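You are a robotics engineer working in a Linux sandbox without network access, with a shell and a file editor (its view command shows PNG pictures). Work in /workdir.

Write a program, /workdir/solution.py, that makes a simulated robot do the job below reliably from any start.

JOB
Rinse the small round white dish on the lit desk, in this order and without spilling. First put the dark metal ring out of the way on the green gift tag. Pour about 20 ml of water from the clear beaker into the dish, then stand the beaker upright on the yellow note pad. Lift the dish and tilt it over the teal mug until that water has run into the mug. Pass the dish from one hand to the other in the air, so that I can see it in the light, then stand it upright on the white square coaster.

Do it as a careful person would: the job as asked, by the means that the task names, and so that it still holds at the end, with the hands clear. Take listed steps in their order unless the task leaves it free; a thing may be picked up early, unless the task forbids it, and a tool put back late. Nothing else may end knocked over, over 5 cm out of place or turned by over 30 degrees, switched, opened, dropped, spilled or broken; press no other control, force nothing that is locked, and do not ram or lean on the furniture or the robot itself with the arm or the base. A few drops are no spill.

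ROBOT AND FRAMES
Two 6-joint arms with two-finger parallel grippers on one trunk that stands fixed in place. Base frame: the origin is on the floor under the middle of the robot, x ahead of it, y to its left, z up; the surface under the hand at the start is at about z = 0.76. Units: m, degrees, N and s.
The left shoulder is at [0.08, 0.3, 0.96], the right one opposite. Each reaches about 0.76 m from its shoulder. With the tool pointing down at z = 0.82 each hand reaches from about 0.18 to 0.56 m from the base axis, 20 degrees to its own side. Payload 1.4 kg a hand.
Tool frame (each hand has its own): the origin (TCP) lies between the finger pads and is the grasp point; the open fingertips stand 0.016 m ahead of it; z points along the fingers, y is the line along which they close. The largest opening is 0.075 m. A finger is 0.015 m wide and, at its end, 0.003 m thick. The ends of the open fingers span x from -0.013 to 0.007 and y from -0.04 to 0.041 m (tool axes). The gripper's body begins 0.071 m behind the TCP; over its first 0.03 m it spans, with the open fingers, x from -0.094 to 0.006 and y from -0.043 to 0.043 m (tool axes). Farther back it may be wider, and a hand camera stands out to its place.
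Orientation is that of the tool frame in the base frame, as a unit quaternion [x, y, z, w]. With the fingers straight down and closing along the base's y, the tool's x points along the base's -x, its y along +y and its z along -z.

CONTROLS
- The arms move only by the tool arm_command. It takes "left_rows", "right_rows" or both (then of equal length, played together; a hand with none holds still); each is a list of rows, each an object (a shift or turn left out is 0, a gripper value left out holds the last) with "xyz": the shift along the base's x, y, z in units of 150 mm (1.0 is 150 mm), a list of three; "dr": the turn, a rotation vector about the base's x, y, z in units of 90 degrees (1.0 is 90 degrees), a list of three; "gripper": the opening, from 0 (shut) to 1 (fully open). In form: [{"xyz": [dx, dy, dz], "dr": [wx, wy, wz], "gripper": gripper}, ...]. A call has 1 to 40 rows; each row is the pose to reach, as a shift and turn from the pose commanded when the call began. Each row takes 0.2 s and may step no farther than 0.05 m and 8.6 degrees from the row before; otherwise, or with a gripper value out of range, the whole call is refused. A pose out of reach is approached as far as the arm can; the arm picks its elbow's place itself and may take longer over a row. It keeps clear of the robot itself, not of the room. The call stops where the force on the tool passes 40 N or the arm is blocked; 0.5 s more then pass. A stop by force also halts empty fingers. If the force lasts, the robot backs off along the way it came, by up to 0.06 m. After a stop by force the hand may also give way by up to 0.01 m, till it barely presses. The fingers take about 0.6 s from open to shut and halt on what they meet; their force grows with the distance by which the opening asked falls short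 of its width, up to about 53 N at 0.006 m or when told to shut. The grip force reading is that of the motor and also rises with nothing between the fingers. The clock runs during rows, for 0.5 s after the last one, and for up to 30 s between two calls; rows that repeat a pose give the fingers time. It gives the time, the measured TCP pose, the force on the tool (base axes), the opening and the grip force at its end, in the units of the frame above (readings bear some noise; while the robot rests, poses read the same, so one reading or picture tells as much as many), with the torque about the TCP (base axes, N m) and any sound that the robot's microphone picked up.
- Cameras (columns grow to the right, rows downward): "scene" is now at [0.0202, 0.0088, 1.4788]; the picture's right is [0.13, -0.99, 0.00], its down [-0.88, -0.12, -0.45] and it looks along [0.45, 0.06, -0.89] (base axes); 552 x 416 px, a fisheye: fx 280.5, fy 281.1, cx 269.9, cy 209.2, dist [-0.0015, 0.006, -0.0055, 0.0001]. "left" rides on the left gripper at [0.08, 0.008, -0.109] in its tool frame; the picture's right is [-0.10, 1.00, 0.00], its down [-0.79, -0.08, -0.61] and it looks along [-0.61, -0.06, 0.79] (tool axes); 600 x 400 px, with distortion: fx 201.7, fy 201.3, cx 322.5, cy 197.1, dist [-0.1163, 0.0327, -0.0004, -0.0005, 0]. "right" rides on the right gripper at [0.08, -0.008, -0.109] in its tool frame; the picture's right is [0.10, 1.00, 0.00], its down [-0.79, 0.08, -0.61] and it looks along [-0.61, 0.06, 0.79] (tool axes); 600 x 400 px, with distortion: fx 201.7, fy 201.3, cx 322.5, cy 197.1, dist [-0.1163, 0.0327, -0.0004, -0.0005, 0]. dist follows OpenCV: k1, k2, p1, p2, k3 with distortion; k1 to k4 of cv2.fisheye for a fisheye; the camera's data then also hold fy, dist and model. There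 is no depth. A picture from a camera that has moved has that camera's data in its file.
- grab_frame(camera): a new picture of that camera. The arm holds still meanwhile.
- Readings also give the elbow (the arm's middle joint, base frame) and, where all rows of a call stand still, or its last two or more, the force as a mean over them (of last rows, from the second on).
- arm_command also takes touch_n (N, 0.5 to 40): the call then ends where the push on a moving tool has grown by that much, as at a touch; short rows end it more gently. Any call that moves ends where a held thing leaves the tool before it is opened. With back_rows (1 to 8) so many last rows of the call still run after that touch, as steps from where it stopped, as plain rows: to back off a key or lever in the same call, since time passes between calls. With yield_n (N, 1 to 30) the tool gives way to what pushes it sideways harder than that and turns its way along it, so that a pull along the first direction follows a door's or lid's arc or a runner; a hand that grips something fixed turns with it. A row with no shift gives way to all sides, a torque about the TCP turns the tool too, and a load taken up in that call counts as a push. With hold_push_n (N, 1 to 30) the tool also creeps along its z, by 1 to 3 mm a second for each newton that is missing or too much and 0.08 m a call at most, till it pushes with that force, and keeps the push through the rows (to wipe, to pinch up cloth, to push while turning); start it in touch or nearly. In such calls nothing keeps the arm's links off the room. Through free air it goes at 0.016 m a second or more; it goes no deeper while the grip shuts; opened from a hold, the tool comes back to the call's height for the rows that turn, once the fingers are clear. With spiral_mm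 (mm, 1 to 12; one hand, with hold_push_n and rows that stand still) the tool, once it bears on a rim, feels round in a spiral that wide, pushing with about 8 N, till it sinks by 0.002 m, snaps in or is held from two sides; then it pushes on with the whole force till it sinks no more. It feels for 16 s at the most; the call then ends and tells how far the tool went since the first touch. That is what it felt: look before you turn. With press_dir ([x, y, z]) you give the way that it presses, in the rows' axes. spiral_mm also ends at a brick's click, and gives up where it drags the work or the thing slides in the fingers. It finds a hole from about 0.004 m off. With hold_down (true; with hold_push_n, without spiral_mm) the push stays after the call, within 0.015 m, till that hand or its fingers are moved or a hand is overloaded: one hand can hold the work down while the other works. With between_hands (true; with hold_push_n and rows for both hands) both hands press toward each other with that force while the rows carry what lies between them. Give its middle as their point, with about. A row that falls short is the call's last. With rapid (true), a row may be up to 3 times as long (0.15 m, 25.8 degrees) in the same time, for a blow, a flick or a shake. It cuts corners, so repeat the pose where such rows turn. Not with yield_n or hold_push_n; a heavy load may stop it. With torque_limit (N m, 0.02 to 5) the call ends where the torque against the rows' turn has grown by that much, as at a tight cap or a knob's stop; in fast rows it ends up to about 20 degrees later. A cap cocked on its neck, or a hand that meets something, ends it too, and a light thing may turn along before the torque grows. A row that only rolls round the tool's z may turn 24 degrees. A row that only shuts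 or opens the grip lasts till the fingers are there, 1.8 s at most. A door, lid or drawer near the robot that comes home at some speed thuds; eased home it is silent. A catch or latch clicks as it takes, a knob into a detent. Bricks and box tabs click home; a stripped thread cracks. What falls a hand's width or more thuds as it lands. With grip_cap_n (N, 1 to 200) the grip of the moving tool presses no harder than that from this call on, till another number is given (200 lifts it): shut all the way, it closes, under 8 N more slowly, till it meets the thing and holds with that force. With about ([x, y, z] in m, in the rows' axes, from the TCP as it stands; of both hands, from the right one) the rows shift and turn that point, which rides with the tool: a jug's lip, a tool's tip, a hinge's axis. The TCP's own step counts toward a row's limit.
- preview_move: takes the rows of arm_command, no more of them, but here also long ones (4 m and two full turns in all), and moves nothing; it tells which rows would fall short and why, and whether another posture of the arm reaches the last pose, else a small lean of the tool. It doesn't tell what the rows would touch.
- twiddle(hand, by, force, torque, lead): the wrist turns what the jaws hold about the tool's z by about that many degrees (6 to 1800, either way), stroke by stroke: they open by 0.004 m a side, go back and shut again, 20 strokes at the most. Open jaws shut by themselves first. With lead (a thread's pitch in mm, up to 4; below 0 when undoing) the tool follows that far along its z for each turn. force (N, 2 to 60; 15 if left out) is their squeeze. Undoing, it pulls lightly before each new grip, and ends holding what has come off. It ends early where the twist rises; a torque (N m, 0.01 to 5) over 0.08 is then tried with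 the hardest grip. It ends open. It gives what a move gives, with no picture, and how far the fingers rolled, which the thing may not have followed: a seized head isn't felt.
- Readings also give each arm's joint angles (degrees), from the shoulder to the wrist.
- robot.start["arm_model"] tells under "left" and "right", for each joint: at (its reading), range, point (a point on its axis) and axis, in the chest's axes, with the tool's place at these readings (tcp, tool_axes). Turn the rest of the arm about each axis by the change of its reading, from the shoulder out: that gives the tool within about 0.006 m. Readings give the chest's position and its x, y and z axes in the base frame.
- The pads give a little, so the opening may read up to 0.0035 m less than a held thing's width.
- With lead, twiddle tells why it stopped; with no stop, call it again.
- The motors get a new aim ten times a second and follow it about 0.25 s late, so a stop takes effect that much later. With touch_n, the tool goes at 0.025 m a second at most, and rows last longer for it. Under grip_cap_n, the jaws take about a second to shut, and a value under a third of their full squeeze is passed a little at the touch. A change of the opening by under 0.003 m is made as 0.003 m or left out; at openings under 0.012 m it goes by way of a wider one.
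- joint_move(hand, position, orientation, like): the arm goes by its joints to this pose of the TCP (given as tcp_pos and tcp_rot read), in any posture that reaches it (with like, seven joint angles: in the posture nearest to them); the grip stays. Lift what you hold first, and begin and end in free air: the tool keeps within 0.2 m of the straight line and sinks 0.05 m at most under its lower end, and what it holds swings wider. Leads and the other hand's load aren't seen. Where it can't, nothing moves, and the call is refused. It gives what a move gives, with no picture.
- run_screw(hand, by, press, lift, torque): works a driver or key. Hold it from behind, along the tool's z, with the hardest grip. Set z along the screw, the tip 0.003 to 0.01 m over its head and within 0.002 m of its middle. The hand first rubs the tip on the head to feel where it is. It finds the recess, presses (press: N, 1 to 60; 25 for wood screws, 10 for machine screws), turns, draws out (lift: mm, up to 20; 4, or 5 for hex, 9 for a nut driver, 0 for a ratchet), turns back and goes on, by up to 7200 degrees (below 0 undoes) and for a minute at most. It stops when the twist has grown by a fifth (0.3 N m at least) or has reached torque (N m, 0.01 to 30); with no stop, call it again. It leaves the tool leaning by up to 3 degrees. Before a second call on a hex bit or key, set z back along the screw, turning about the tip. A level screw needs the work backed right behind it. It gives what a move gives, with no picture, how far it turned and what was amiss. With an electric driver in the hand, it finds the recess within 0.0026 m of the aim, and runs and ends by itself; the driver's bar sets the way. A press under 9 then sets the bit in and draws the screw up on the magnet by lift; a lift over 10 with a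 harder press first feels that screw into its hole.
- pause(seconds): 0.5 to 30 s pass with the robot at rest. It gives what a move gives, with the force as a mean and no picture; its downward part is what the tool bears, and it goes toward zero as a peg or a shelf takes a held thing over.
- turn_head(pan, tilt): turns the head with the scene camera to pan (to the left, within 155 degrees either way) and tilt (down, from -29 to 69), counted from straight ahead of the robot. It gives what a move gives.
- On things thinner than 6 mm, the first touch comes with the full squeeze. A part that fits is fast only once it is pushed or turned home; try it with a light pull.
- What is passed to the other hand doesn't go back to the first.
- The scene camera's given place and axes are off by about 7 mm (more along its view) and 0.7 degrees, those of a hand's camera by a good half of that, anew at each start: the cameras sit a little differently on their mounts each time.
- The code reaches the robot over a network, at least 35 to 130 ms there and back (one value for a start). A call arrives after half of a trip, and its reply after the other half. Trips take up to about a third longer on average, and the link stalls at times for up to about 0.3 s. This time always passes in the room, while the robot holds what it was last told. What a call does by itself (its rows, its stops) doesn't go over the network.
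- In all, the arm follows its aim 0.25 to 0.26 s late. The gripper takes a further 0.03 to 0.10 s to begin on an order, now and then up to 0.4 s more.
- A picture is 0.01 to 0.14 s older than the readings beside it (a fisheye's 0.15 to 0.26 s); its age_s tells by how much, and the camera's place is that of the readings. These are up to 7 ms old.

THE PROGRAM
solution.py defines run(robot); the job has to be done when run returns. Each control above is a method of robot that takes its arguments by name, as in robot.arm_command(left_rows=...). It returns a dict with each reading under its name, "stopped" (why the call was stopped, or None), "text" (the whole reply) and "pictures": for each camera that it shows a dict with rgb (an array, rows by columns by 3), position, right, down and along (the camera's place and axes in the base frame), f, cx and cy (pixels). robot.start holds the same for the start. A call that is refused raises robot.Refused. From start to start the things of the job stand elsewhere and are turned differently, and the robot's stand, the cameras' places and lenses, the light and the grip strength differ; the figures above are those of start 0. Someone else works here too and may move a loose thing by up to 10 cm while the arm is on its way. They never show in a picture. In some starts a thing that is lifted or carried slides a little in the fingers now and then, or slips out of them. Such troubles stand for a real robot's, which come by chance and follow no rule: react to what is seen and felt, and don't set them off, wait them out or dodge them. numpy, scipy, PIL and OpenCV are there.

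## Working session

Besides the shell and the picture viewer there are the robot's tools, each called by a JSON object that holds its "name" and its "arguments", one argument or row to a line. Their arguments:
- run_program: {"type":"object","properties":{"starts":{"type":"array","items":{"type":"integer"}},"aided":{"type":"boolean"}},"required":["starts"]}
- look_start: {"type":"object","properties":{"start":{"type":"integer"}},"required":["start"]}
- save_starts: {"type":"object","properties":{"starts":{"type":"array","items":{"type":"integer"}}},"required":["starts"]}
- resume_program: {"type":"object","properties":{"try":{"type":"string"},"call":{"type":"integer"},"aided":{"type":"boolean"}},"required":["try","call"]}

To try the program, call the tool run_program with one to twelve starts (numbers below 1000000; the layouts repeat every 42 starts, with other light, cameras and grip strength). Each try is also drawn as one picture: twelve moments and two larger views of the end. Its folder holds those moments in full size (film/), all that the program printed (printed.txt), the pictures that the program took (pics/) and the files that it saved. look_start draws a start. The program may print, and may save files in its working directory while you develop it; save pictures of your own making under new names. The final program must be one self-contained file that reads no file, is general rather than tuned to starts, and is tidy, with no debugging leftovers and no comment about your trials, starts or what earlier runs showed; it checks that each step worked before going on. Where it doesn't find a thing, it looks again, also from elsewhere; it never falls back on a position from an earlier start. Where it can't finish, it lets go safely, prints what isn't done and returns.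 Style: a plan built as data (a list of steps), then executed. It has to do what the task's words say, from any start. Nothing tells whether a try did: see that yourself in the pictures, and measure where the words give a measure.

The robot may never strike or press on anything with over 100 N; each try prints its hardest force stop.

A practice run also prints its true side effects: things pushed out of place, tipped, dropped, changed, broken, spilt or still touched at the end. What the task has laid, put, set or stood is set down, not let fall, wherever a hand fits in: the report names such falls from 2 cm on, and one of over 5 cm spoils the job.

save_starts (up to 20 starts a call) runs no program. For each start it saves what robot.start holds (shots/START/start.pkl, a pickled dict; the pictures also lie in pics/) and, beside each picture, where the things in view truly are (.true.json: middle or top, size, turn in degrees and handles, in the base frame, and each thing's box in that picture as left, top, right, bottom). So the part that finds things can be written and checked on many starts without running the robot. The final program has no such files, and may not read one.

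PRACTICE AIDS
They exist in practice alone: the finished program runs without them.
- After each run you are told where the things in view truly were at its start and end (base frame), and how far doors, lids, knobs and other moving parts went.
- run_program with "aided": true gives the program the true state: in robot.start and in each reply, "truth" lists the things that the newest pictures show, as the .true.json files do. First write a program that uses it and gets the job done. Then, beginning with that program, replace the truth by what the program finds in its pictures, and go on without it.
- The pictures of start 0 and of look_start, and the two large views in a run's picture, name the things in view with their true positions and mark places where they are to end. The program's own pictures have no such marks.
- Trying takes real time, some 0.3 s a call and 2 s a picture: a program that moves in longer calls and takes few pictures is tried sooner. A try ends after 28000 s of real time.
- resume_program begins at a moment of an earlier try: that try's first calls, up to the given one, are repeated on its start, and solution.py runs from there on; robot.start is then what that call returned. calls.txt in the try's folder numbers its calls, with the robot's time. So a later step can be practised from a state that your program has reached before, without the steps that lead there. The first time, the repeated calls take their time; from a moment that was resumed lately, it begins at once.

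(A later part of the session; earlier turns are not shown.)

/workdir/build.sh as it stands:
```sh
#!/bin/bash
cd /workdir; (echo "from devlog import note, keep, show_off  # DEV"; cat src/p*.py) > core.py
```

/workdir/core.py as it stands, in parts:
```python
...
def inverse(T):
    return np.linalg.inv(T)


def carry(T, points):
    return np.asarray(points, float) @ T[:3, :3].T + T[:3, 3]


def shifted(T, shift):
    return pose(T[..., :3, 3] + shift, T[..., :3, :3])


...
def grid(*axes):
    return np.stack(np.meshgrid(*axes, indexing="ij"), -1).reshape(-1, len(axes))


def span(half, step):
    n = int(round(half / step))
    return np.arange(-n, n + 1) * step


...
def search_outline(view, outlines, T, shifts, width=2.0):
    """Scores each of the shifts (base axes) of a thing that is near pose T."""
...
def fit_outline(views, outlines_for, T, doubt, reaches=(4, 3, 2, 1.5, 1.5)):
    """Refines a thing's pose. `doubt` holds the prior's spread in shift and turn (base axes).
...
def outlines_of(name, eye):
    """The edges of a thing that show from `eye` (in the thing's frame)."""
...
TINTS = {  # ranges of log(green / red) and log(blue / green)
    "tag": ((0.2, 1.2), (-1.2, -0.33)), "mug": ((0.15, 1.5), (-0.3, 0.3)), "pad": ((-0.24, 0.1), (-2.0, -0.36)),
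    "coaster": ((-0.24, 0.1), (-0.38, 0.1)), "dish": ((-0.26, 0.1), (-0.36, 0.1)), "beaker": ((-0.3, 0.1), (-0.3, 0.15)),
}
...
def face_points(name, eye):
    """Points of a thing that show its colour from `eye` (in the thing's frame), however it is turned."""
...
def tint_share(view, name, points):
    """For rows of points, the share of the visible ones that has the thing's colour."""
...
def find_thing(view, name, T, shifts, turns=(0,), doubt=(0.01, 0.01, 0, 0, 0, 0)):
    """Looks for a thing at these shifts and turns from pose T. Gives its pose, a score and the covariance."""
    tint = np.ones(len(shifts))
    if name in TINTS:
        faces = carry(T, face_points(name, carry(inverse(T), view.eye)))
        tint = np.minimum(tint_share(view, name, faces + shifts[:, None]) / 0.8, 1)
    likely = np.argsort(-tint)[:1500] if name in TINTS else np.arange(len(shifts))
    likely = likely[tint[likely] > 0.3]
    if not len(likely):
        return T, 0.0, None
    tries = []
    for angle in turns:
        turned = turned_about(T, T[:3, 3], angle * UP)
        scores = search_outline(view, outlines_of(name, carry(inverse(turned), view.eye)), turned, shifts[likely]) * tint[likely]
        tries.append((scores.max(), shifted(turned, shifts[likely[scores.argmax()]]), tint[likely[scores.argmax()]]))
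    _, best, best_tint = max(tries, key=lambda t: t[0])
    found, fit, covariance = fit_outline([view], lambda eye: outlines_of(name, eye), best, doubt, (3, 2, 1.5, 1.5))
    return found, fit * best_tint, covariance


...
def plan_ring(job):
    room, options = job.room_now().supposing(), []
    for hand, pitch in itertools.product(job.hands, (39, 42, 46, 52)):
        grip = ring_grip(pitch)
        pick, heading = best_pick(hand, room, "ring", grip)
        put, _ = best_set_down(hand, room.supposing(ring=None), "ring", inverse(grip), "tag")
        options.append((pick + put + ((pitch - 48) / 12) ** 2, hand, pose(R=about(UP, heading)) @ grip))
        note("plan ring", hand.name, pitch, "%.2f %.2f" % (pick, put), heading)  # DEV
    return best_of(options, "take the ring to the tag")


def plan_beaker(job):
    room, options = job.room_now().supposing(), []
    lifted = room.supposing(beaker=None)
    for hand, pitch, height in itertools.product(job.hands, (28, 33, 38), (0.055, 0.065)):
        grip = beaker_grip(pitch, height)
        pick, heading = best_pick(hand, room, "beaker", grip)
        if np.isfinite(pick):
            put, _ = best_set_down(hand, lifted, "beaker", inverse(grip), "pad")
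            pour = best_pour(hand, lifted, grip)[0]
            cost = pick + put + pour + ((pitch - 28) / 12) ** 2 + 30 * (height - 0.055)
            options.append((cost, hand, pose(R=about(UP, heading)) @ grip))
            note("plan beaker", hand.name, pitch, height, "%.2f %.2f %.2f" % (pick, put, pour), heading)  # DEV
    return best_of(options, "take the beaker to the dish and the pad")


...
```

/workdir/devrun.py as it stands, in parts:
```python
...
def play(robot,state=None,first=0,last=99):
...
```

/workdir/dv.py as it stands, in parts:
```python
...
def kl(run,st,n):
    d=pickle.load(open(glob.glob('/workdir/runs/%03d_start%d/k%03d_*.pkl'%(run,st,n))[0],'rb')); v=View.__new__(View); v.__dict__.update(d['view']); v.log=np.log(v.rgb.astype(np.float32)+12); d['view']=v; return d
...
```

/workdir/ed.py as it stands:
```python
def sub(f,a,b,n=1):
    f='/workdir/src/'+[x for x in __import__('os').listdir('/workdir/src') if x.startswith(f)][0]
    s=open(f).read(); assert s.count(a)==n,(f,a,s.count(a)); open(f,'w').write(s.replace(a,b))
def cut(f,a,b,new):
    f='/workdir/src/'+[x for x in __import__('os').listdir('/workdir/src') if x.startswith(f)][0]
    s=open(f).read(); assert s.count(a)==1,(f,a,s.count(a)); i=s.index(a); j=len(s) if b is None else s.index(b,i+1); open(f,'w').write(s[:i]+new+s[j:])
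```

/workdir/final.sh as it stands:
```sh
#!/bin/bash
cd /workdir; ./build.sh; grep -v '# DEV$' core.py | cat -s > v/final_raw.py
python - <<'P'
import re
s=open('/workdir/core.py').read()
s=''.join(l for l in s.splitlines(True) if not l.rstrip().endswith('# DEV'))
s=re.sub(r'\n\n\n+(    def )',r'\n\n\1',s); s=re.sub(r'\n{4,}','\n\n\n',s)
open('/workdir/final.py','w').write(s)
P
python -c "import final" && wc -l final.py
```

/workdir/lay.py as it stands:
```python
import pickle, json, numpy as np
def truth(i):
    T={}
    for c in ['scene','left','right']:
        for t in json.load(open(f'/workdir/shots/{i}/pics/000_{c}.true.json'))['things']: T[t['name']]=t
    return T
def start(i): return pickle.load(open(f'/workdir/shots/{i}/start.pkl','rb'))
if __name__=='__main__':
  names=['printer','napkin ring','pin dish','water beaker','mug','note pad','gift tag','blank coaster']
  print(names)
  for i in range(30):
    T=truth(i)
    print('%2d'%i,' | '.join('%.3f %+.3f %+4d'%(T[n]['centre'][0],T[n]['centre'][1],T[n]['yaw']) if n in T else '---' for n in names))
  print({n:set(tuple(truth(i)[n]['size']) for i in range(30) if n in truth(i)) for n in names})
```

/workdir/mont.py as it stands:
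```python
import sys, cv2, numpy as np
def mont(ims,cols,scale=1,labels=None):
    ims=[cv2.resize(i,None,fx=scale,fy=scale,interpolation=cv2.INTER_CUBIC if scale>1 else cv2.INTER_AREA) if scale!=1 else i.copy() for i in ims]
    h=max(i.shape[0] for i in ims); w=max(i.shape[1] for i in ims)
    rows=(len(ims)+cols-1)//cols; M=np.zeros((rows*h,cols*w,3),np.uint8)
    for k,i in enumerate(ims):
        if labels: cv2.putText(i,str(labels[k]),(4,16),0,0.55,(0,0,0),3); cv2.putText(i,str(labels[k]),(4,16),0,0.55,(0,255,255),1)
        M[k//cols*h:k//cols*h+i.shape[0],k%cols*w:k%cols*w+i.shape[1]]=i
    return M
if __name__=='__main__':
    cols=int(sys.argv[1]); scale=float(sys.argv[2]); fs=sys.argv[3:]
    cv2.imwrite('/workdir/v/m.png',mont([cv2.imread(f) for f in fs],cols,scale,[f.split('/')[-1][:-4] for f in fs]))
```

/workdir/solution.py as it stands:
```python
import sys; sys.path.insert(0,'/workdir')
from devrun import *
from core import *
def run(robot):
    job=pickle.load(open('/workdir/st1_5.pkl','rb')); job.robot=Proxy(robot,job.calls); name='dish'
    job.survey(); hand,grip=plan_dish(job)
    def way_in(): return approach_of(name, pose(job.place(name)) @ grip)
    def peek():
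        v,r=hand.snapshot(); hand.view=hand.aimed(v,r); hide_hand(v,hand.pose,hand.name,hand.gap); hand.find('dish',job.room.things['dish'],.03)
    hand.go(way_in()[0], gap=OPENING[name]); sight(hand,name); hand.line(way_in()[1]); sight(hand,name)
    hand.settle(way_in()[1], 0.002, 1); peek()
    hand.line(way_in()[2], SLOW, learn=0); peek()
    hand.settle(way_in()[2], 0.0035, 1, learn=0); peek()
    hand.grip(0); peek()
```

View /workdir/v/m.png

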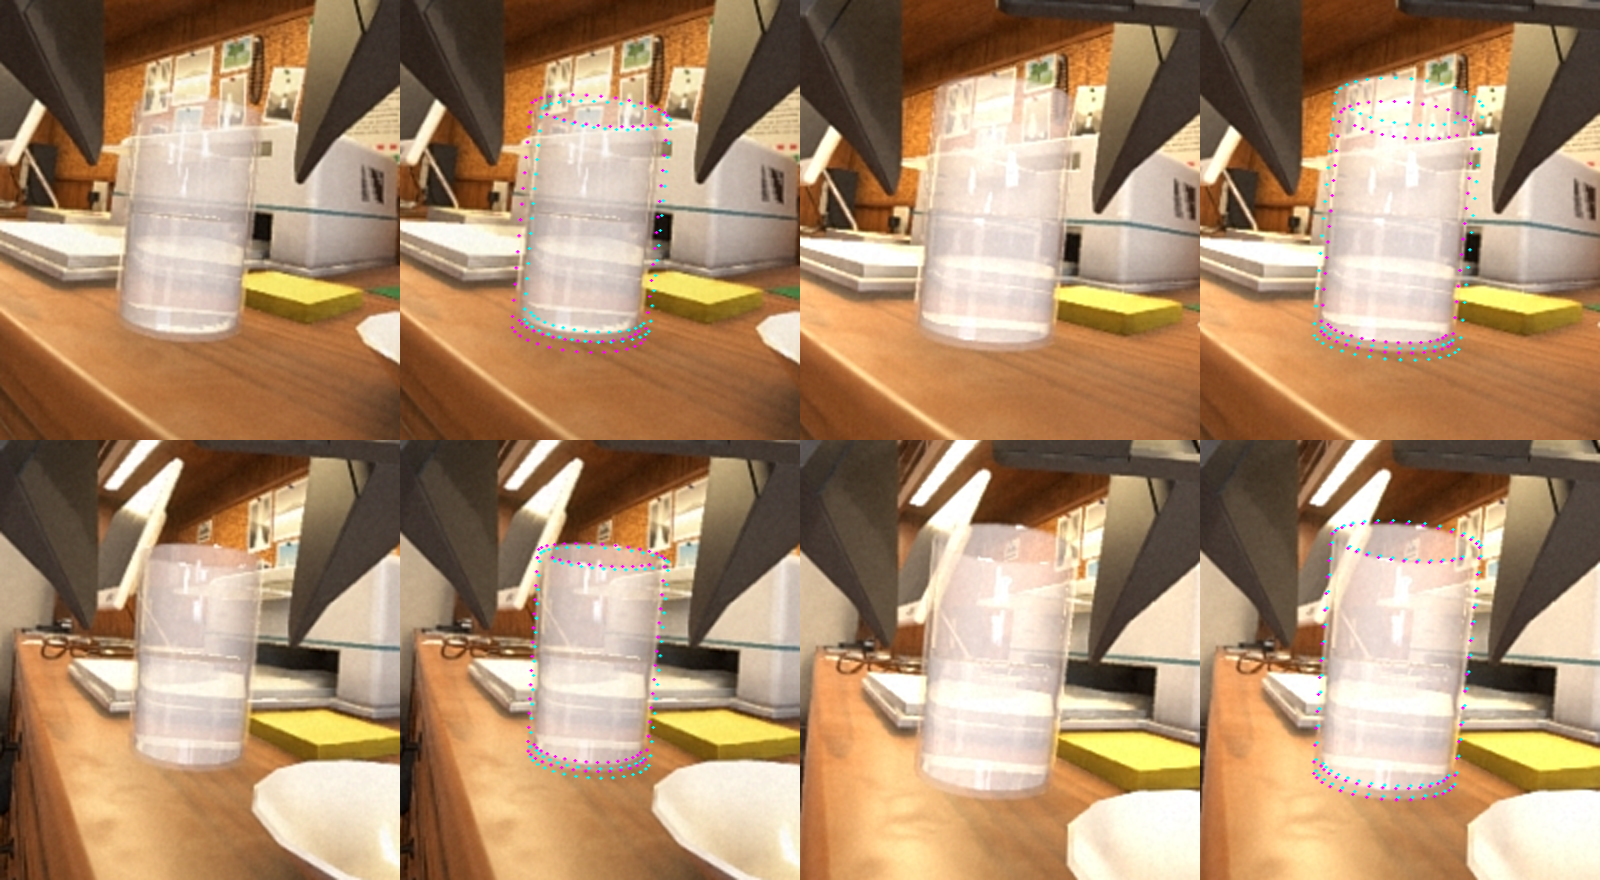

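```bash
cd /workdir; cat > t31.py <<'E'
from dv import *
import re
def ft(view,name,T,shifts,pen,doubt):
    faces = carry(T, face_points(name, carry(inverse(T), view.eye)))
    tint = np.minimum(tint_share(view, name, faces + shifts[:, None]) / 0.8, 1)
    likely=np.argsort(-tint+1e-3*np.linalg.norm(shifts,axis=1))[:1500]; likely=likely[tint[likely]>.3]
    sc=search_outline(view, outlines_of(name, carry(inverse(T), view.eye)), T, shifts[likely]) * tint[likely]-pen*np.minimum(np.linalg.norm(shifts[likely],axis=1)/.012,1)
    f,fit,cov=fit_outline([view], lambda eye: outlines_of(name, eye), shifted(T,shifts[likely[sc.argmax()]]), doubt, (3, 2, 1.5, 1.5))
    return f,fit
for f in sorted(glob.glob('runs/01[67]_start*/k*_beaker.pkl')):
    r,s,n=map(int,re.findall(r'(\d+)_start(\d+)/k(\d+)',f)[0]); d=kl(r,s,n); v=d['view']; T=d['items'][0][1]
    if T[2,3]>.765: continue
    sh=grid(span(.021,.0015),span(.021,.0015),span(.004,.004)); out='%d %2d %2d %-5s'%(r,s,n,d['hand']['name'])
    for pen,db in((0,.008),(.15,.008),(.15,.003)):
        F,q=ft(v,'beaker',T,sh,pen,(db,db,db,0,0,0)); out+=' | %.2f %5.1f %5.1f %5.1f'%(q,*(F-T)[:3,3]*1000)
    print(out)
E
python t31.py
```

```text
16 11 24 left  | 0.62  -0.7  -2.1  -0.8 | 0.62  -0.7  -2.1  -0.8 | 0.62  -0.7  -2.1  -0.8
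16 11 25 left  | 0.69   1.8   1.3  -0.7 | 0.69   1.8   1.3  -0.7 | 0.69   1.8   1.3  -0.7
16 22 24 left  | 0.80  -5.3  -3.5   1.5 | 0.80  -5.3  -3.5   1.5 | 0.81  -5.3  -3.5   1.5
16 22 25 left  | 0.83  -0.5   0.6   0.1 | 0.88  -0.4   0.5   0.2 | 0.83  -0.5   0.6   0.1
16  3 24 left  | 0.71  -6.2  -2.9   0.9 | 0.71  -6.1  -2.9   0.9 | 0.66  -5.8  -3.0   0.8
16  3 25 left  | 0.64   0.1   1.5   1.3 | 0.64   0.1   1.5   1.3 | 0.65   0.1   1.5   1.3
16  8 24 left  | 0.64  -3.4  -2.4   1.3 | 0.60  -3.3  -2.4   1.3 | 0.59  -3.1  -2.4   1.3
16  8 25 left  | 0.62   0.4   1.8   0.5 | 0.62   0.4   1.8   0.5 | 0.64   0.3   1.8   0.5
17  1 28 left  | 0.80  -5.6  -0.5   0.9 | 0.80  -5.6  -0.4   0.9 | 0.85  -5.4  -0.6   1.0
17  1 29 left  | 0.81   0.1   0.0   0.3 | 0.81   0.1   0.1   0.3 | 0.80   0.1   0.1   0.3
17 10 24 left  | 0.79  -0.6  -2.5  -1.5 | 0.79  -0.6  -2.5  -1.4 | 0.80  -0.5  -2.6  -1.4
17 10 25 left  | 0.88   1.3  -0.9  -0.8 | 0.83   1.3  -0.9  -0.8 | 0.85   1.2  -0.8  -0.8
17  2 24 left  | 0.75  -2.3  -2.4  -0.6 | 0.75  -2.3  -2.4  -0.6 | 0.73  -2.2  -2.4  -0.6
17  2 25 left  | 0.62   1.7   1.3  -0.2 | 0.62   1.7   1.3  -0.2 | 0.62   1.7   1.3  -0.2
17 22 24 left  | 0.82  -5.7  -2.2   1.7 | 0.82  -5.7  -2.2   1.7 | 0.82  -5.6  -2.3   1.7
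17 22 25 left  | 0.88  -0.6  -0.1   0.1 | 0.87  -0.7  -0.0   0.1 | 0.87  -0.6  -0.1   0.1
17  5 24 left  | 0.63  -3.5  -2.7   2.2 | 0.64  -3.5  -2.8   2.2 | 0.63  -3.4  -2.8   2.2
17  5 25 left  | 0.69  -0.3   1.5   1.0 | 0.69  -0.3   1.5   1.0 | 0.69  -0.3   1.5   1.0
17  6 25 right | 0.61  -7.1  -0.4   1.0 | 0.61  -7.1  -0.5   1.0 | 0.64  -7.0  -0.3   1.0
17  6 26 right | 0.59   0.5   3.4   2.0 | 0.59   0.5   3.4   2.0 | 0.60   0.5   3.4   2.0
17  6 29 right | 0.56   1.4   3.3   3.7 | 0.56   1.3   3.3   3.7 | 0.56   1.3   3.2   3.7
17  6 32 right | 0.58  -0.6   2.8   2.3 | 0.59  -0.7   2.7   2.3 | 0.57  -0.6   2.8   2.3
17  6 33 right | 0.61  -0.9   0.1  -1.1 | 0.61  -0.9   0.1  -1.1 | 0.62  -0.9   0.1  -1.1
```

```bash
cd /workdir; cat > e3.py <<'E'
from ed import *
sub('p5','''    likely = np.argsort(-tint)[:1500] if name in TINTS else np.arange(len(shifts))
''','''    likely = np.argsort(np.linalg.norm(shifts, axis=1) - tint)[:3000] if name in TINTS else np.arange(len(shifts))
''')
sub('p5','np.argsort(np.linalg.norm(shifts, axis=1) - tint)','np.argsort(0.01 * np.linalg.norm(shifts, axis=1) - tint)')
sub('p8','''            cost = pick + put + pour + ((pitch - 28) / 12) ** 2 + 30 * (height - 0.055)
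''','''            cost = pick + put + pour + ((pitch - 28) / 12) ** 2 + 30 * (height - 0.055) + 0.5 * (hand is job.right)
''')
sub('p8','''def plan_beaker(job):
''','''def plan_beaker(job):
    """The left hand is liked better, as it doesn't see the glass against the white printer."""
''')
sub('p8','''cost = pick + put + pour + ''','''cost = pick + put + pour + ''')
sub('p8','''        options.append((pick + put + ((pitch - 48) / 12) ** 2, hand''','''        options.append((pick + 1.5 * put + ((pitch - 48) / 12) ** 2, hand''')
E
python e3.py; ./build.sh; python offl.py | cut -c1-175 | awk '{print $1,$4,$6,$12,$14,$16,"|",$21,$23,$27,$29,$31,$36}' | column -c 200; python t18.py
```

```text
 0 dish l pitch 45 cam -1 total 2.03 3.0s | tip 0.3 hd -127 side -60 | pass 1.0 at 0.47 tilt   0 give -110 take   60 pitch 48 | put 0.3 off  0 lean  0
 1 dish l pitch 45 cam -1 total 3.05 5.1s | tip 0.4 hd -127 side -60 | pass 2.0 at 0.47 tilt   0 give -110 take   60 pitch 47 | put 1.3 off  0 lean  0
 2 dish r pitch 48 cam  1 total 4.20 6.7s | tip 0.6 hd  -53 side -60 | pass 3.4 at 0.47 tilt -20 give   96 take  -51 pitch 47 | put 1.4 off 15 lean  0
 3 dish l pitch 48 cam -1 total 1.77 3.5s | tip 0.6 hd -140 side -80 | pass 1.0 at 0.42 tilt   0 give  -90 take   80 pitch 46 | put 0.1 off  0 lean  0
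 4 dish l pitch 48 cam -1 total 2.29 2.9s | tip 0.6 hd -132 side -80 | pass 1.5 at 0.47 tilt   0 give  -90 take   80 pitch 46 | put 0.6 off  0 lean  0
 5 dish l pitch 45 cam -1 total 6.91 8.1s | tip 3.9 hd -120 side -80 | pass 2.3 at 0.42 tilt  -0 give -120 take   60 pitch 47 | put 1.5 off  0 lean  0
 6 dish r pitch 45 cam  1 total 5.01 2.1s | tip 1.4 hd  -62 side -80 | pass 2.9 at 0.47 tilt   0 give  110 take  -60 pitch 48 | put 2.2 off  0 lean  8
 7 dish l pitch 48 cam -1 total 3.40 6.9s | tip 0.6 hd -135 side -80 | pass 2.6 at 0.42 tilt  -0 give -100 take   70 pitch 47 | put 1.5 off  0 lean  0
 8 dish r pitch 48 cam  1 total 2.04 3.7s | tip 0.4 hd  101 side  60 | pass 1.1 at 0.42 tilt  -0 give  100 take  -70 pitch 47 | put 0.2 off  0 lean  0
 9 dish r pitch 48 cam  1 total 2.18 4.4s | tip 0.4 hd  101 side  60 | pass 1.2 at 0.42 tilt  -0 give  100 take  -70 pitch 47 | put 0.3 off  0 lean  0
10 dish l pitch 45 cam -1 total 2.94 3.4s | tip 0.3 hd -131 side -60 | pass 1.9 at 0.47 tilt   0 give -110 take   60 pitch 47 | put 1.0 off  0 lean  0
11 dish l pitch 48 cam -1 total 1.83 4.1s | tip 0.6 hd -132 side -80 | pass 1.1 at 0.47 tilt   0 give  -90 take   80 pitch 46 | put 0.1 off  0 lean  0
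12 dish r pitch 48 cam  1 total 1.77 3.0s | tip 0.3 hd   81 side  60 | pass 1.0 at 0.42 tilt   0 give  100 take  -70 pitch 48 | put 0.2 off  0 lean  0
13 dish r pitch 45 cam  1 total 2.53 4.7s | tip 0.9 hd  -44 side -80 | pass 0.9 at 0.42 tilt   0 give   90 take  -80 pitch 48 | put 0.1 off  0 lean  0
14 dish l pitch 45 cam -1 total 2.40 2.7s | tip 0.3 hd -136 side -60 | pass 1.4 at 0.47 tilt  -0 give -110 take   60 pitch 47 | put 0.6 off  0 lean  0
15 dish l pitch 45 cam -1 total 2.33 2.5s | tip 0.3 hd -131 side -60 | pass 1.3 at 0.47 tilt   0 give -110 take   60 pitch 48 | put 0.4 off  0 lean  0
16 dish l pitch 45 cam -1 total 2.71 4.3s | tip 0.2 hd -125 side -40 | pass 1.7 at 0.42 tilt  -0 give -120 take   60 pitch 48 | put 1.0 off  0 lean  0
17 dish l pitch 45 cam -1 total 2.73 4.0s | tip 0.5 hd -141 side -80 | pass 1.5 at 0.47 tilt  -0 give -110 take   60 pitch 47 | put 0.7 off  0 lean  0
18 dish r pitch 48 cam  1 total 2.19 3.4s | tip 0.3 hd   98 side  60 | pass 1.7 at 0.47 tilt   0 give   80 take -100 pitch 40 | put 0.2 off  0 lean  0
19 dish l pitch 48 cam -1 total 2.14 2.7s | tip 0.6 hd -137 side -80 | pass 1.4 at 0.47 tilt   0 give  -90 take   80 pitch 46 | put 0.4 off  0 lean  0
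20 dish r pitch 48 cam  1 total 4.65 6.3s | tip 0.4 hd  102 side  60 | pass 3.6 at 0.47 tilt -20 give   77 take  -68 pitch 47 | put 1.8 off 15 lean  0
21 dish l pitch 45 cam -1 total 2.77 3.9s | tip 0.3 hd -127 side -60 | pass 1.8 at 0.47 tilt   0 give -110 take   60 pitch 47 | put 0.9 off  0 lean  0
22 dish r pitch 48 cam -1 total 2.44 3.2s | tip 0.5 hd  -69 side -60 | pass 1.7 at 0.47 tilt   0 give   60 take -100 pitch 46 | put 0.2 off  0 lean  0
23 dish l pitch 45 cam -1 total 2.92 3.6s | tip 0.4 hd -140 side -40 | pass 1.8 at 0.42 tilt  -0 give -120 take   50 pitch 46 | put 0.7 off  0 lean  0
24 dish l pitch 45 cam -1 total 2.99 3.2s | tip 0.4 hd -145 side -40 | pass 1.9 at 0.42 tilt   0 give -120 take   50 pitch 46 | put 0.8 off  0 lean  0
25 dish l pitch 48 cam -1 total 2.78 5.6s | tip 0.5 hd -130 side -60 | pass 2.0 at 0.42 tilt  -0 give -100 take   70 pitch 47 | put 1.0 off  0 lean  0
26 dish r pitch 45 cam  1 total 2.44 3.8s | tip 0.2 hd   93 side  40 | pass 1.5 at 0.47 tilt  -0 give  110 take  -60 pitch 47 | put 0.6 off  0 lean  0
27 dish l pitch 48 cam -1 total 2.74 3.9s | tip 0.7 hd -125 side -80 | pass 1.9 at 0.42 tilt   0 give -100 take   70 pitch 47 | put 0.9 off  0 lean  0
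28 dish r pitch 48 cam  1 total 2.09 3.7s | tip 0.6 hd  -59 side -60 | pass 1.2 at 0.42 tilt   0 give  100 take  -70 pitch 47 | put 0.3 off  0 lean  0
29 dish l pitch 45 cam -1 total 3.82 2.1s | tip 0.6 hd -133 side -80 | pass 2.5 at 0.52 tilt   0 give -100 take   80 pitch 46 | put 1.6 off  0 lean  0bash: column: command not found
```

```bash
cd /workdir; ./final.sh; cp final.py solution.py; cat > stub.py <<'E'
import sys; sys.path.insert(0,'/workdir')
from devrun import *
def run(robot): play(robot)
E
```

```text
1964 final.py
```

{"name": "run_program", "arguments": {
  "starts": [0]
}}

```text
start 0: the program ran to its end; ended at 247 s after 140 calls; force stops 0; side effects: none; picture: runs/021_start0/film.png
truly, at the start (base frame, m): napkin ring middle [0.47, 0.03, 0.773], turned -90.0 degrees; gift tag middle [0.699, 0.128, 0.761], turned -168.0 degrees; water beaker middle [0.47, 0.17, 0.815], turned -90.0 degrees; pin dish middle [0.47, 0.03, 0.773], turned -90.0 degrees; note pad middle [0.565, 0.165, 0.766], turned -90.0 degrees; mug middle [0.477, -0.115, 0.807], turned 60.0 degrees; blank coaster middle [0.679, -0.014, 0.762], turned 77.0 degrees; bookplate middle [0.55, -0.4, 0.761], turned -94.0 degrees; copy paper stack middle [0.587, 0.36, 0.776], turned -90.0 degrees; stapler head middle [0.518, -0.54, 0.808], turned to -0.0 degrees (shut 0.0, open 12.0); desk light switch middle [0.638, -0.158, 0.866], slid to 0.012 (shut 0.0, open 0.012); stapler middle [0.52, -0.54, 0.78], turned -90.0 degrees; desk top drawer middle [0.597, 0.223, 0.663], slid to 0.0 (shut 0.0, open 0.368); printer test page button middle [0.68, 0.465, 0.912], slid to -0.0 (shut 0.0, open 0.002); printer power button middle [0.68, 0.495, 0.912], slid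 to -0.0 (shut 0.0, open 0.002); printer middle [0.661, 0.36, 0.834], turned -90.0 degrees
truly, at the end (base frame, m): napkin ring middle [0.7, 0.119, 0.77], turned -52.0 degrees; gift tag middle [0.699, 0.128, 0.761], turned -168.0 degrees; water beaker middle [0.567, 0.165, 0.827], turned -105.0 degrees; pin dish middle [0.682, -0.006, 0.777], turned 5.0 degrees; note pad middle [0.565, 0.165, 0.766], turned -90.0 degrees; mug middle [0.558, -0.105, 0.807], turned 56.0 degrees; blank coaster middle [0.678, -0.013, 0.762], turned 77.0 degrees; stapler head middle [0.518, -0.54, 0.808], turned to -0.0 degrees (shut 0.0, open 12.0); bookplate middle [0.55, -0.4, 0.761], turned -94.0 degrees; stapler middle [0.52, -0.54, 0.78], turned -90.0 degrees; copy paper stack middle [0.587, 0.36, 0.776], turned -90.0 degrees; hole punch lever middle [0.537, -0.67, 0.883], turned to -0.0 degrees (shut 0.0, open 32.0); printer test page button middle [0.68, 0.465, 0.912], slid to -0.0 (shut 0.0, open 0.002); printer power button middle [0.68, 0.495, 0.912], slid to -0.0 (shut 0.0, open 0.002); desk light switch middle [0.638, -0.158, 0.866], slid to 0.012 (shut 0.0, open 0.012); hole punch ram middle [0.56, -0.67, 0.797], slid to -0.0 (shut 0.0, open 0.016)
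truly, parts that move: stapler head turns from 0 (shut) to 12 (open) degrees: -0 at the start, -0 to -0 on the way, -0 at the end; desk light switch slides from 0 (shut) to 12 (open) mm: 12 at the start, 12 to 12 on the way, 12 at the end; desk top drawer slides from 0 (shut) to 368 (open) mm: 0 at the start, 0 to 0 on the way, 0 at the end; printer test page button slides from 0 (shut) to 2 (open) mm: -0 at the start, -0 to -0 on the way, -0 at the end; printer power button slides from 0 (shut) to 2 (open) mm: -0 at the start, -0 to -0 on the way, -0 at the end; hole punch lever turns from 0 (shut) to 32 (open) degrees: -0 at the start, -0 to -0 on the way, -0 at the end; desk middle drawer slides from 0 (shut) to 368 (open) mm: 0 at the start, 0 to 0 on the way, 0 at the end; hole punch ram slides from 0 (shut) to 16 (open) mm: -0 at the start, -0 to -0 on the way, -0 at the end
The job is done.
```

View /workdir/runs/021_start0/film.png

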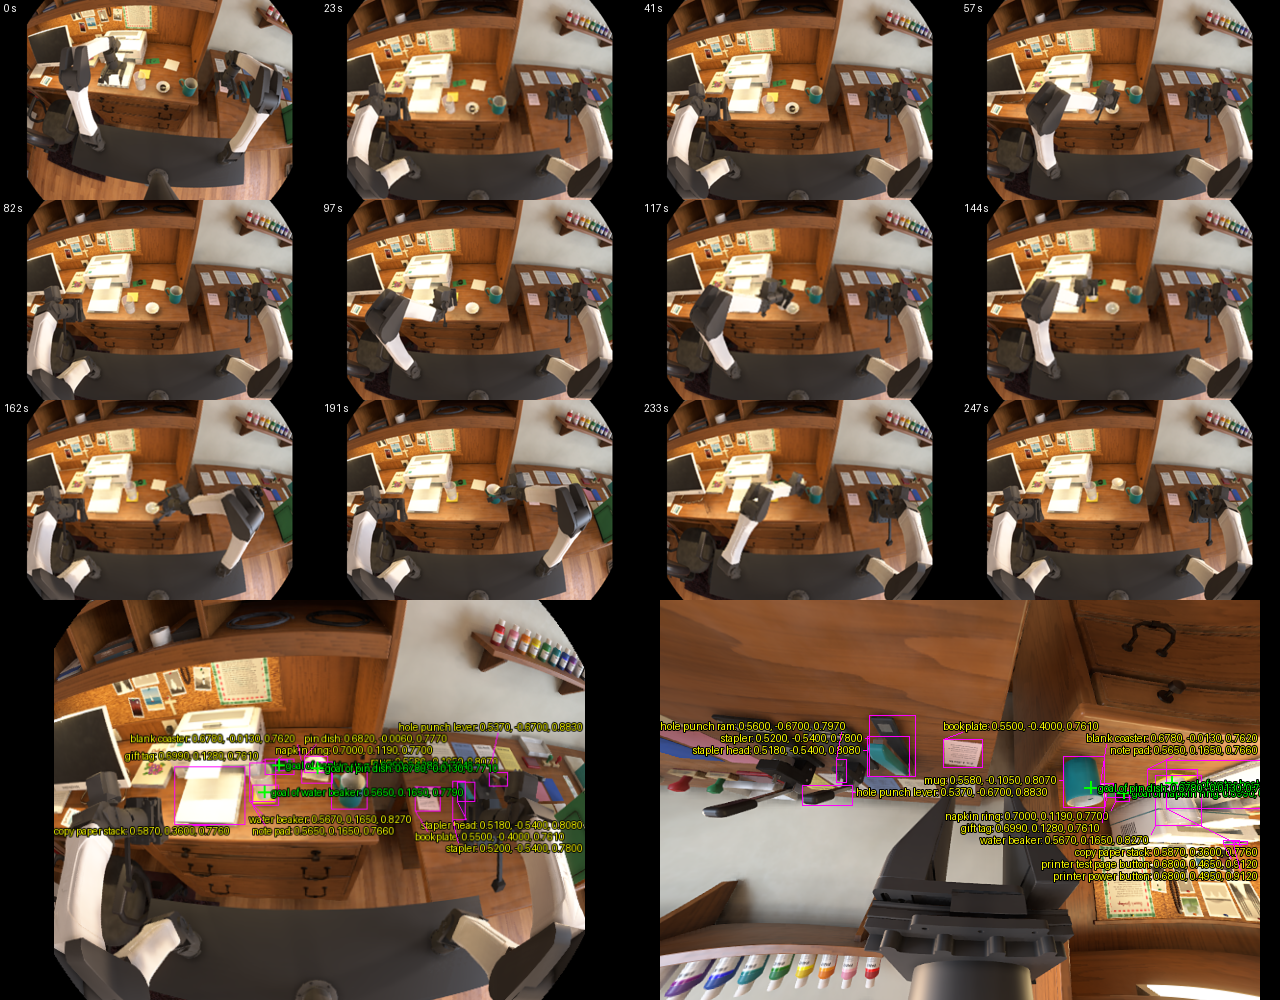

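```bash
cd /workdir; cp final.py fallback_021.py; cp stub.py solution.py; ls runs/021_start0 runs/021_start0/film
```

```text
runs/021_start0:
calls.txt
film
film.png
pics
printed.txt
solution.py

runs/021_start0/film:
00_0s.png
01_23s.png
02_41s.png
03_57s.png
04_82s.png
05_97s.png
06_117s.png
07_144s.png
08_162s.png
09_191s.png
10_233s.png
11_247s.png
```

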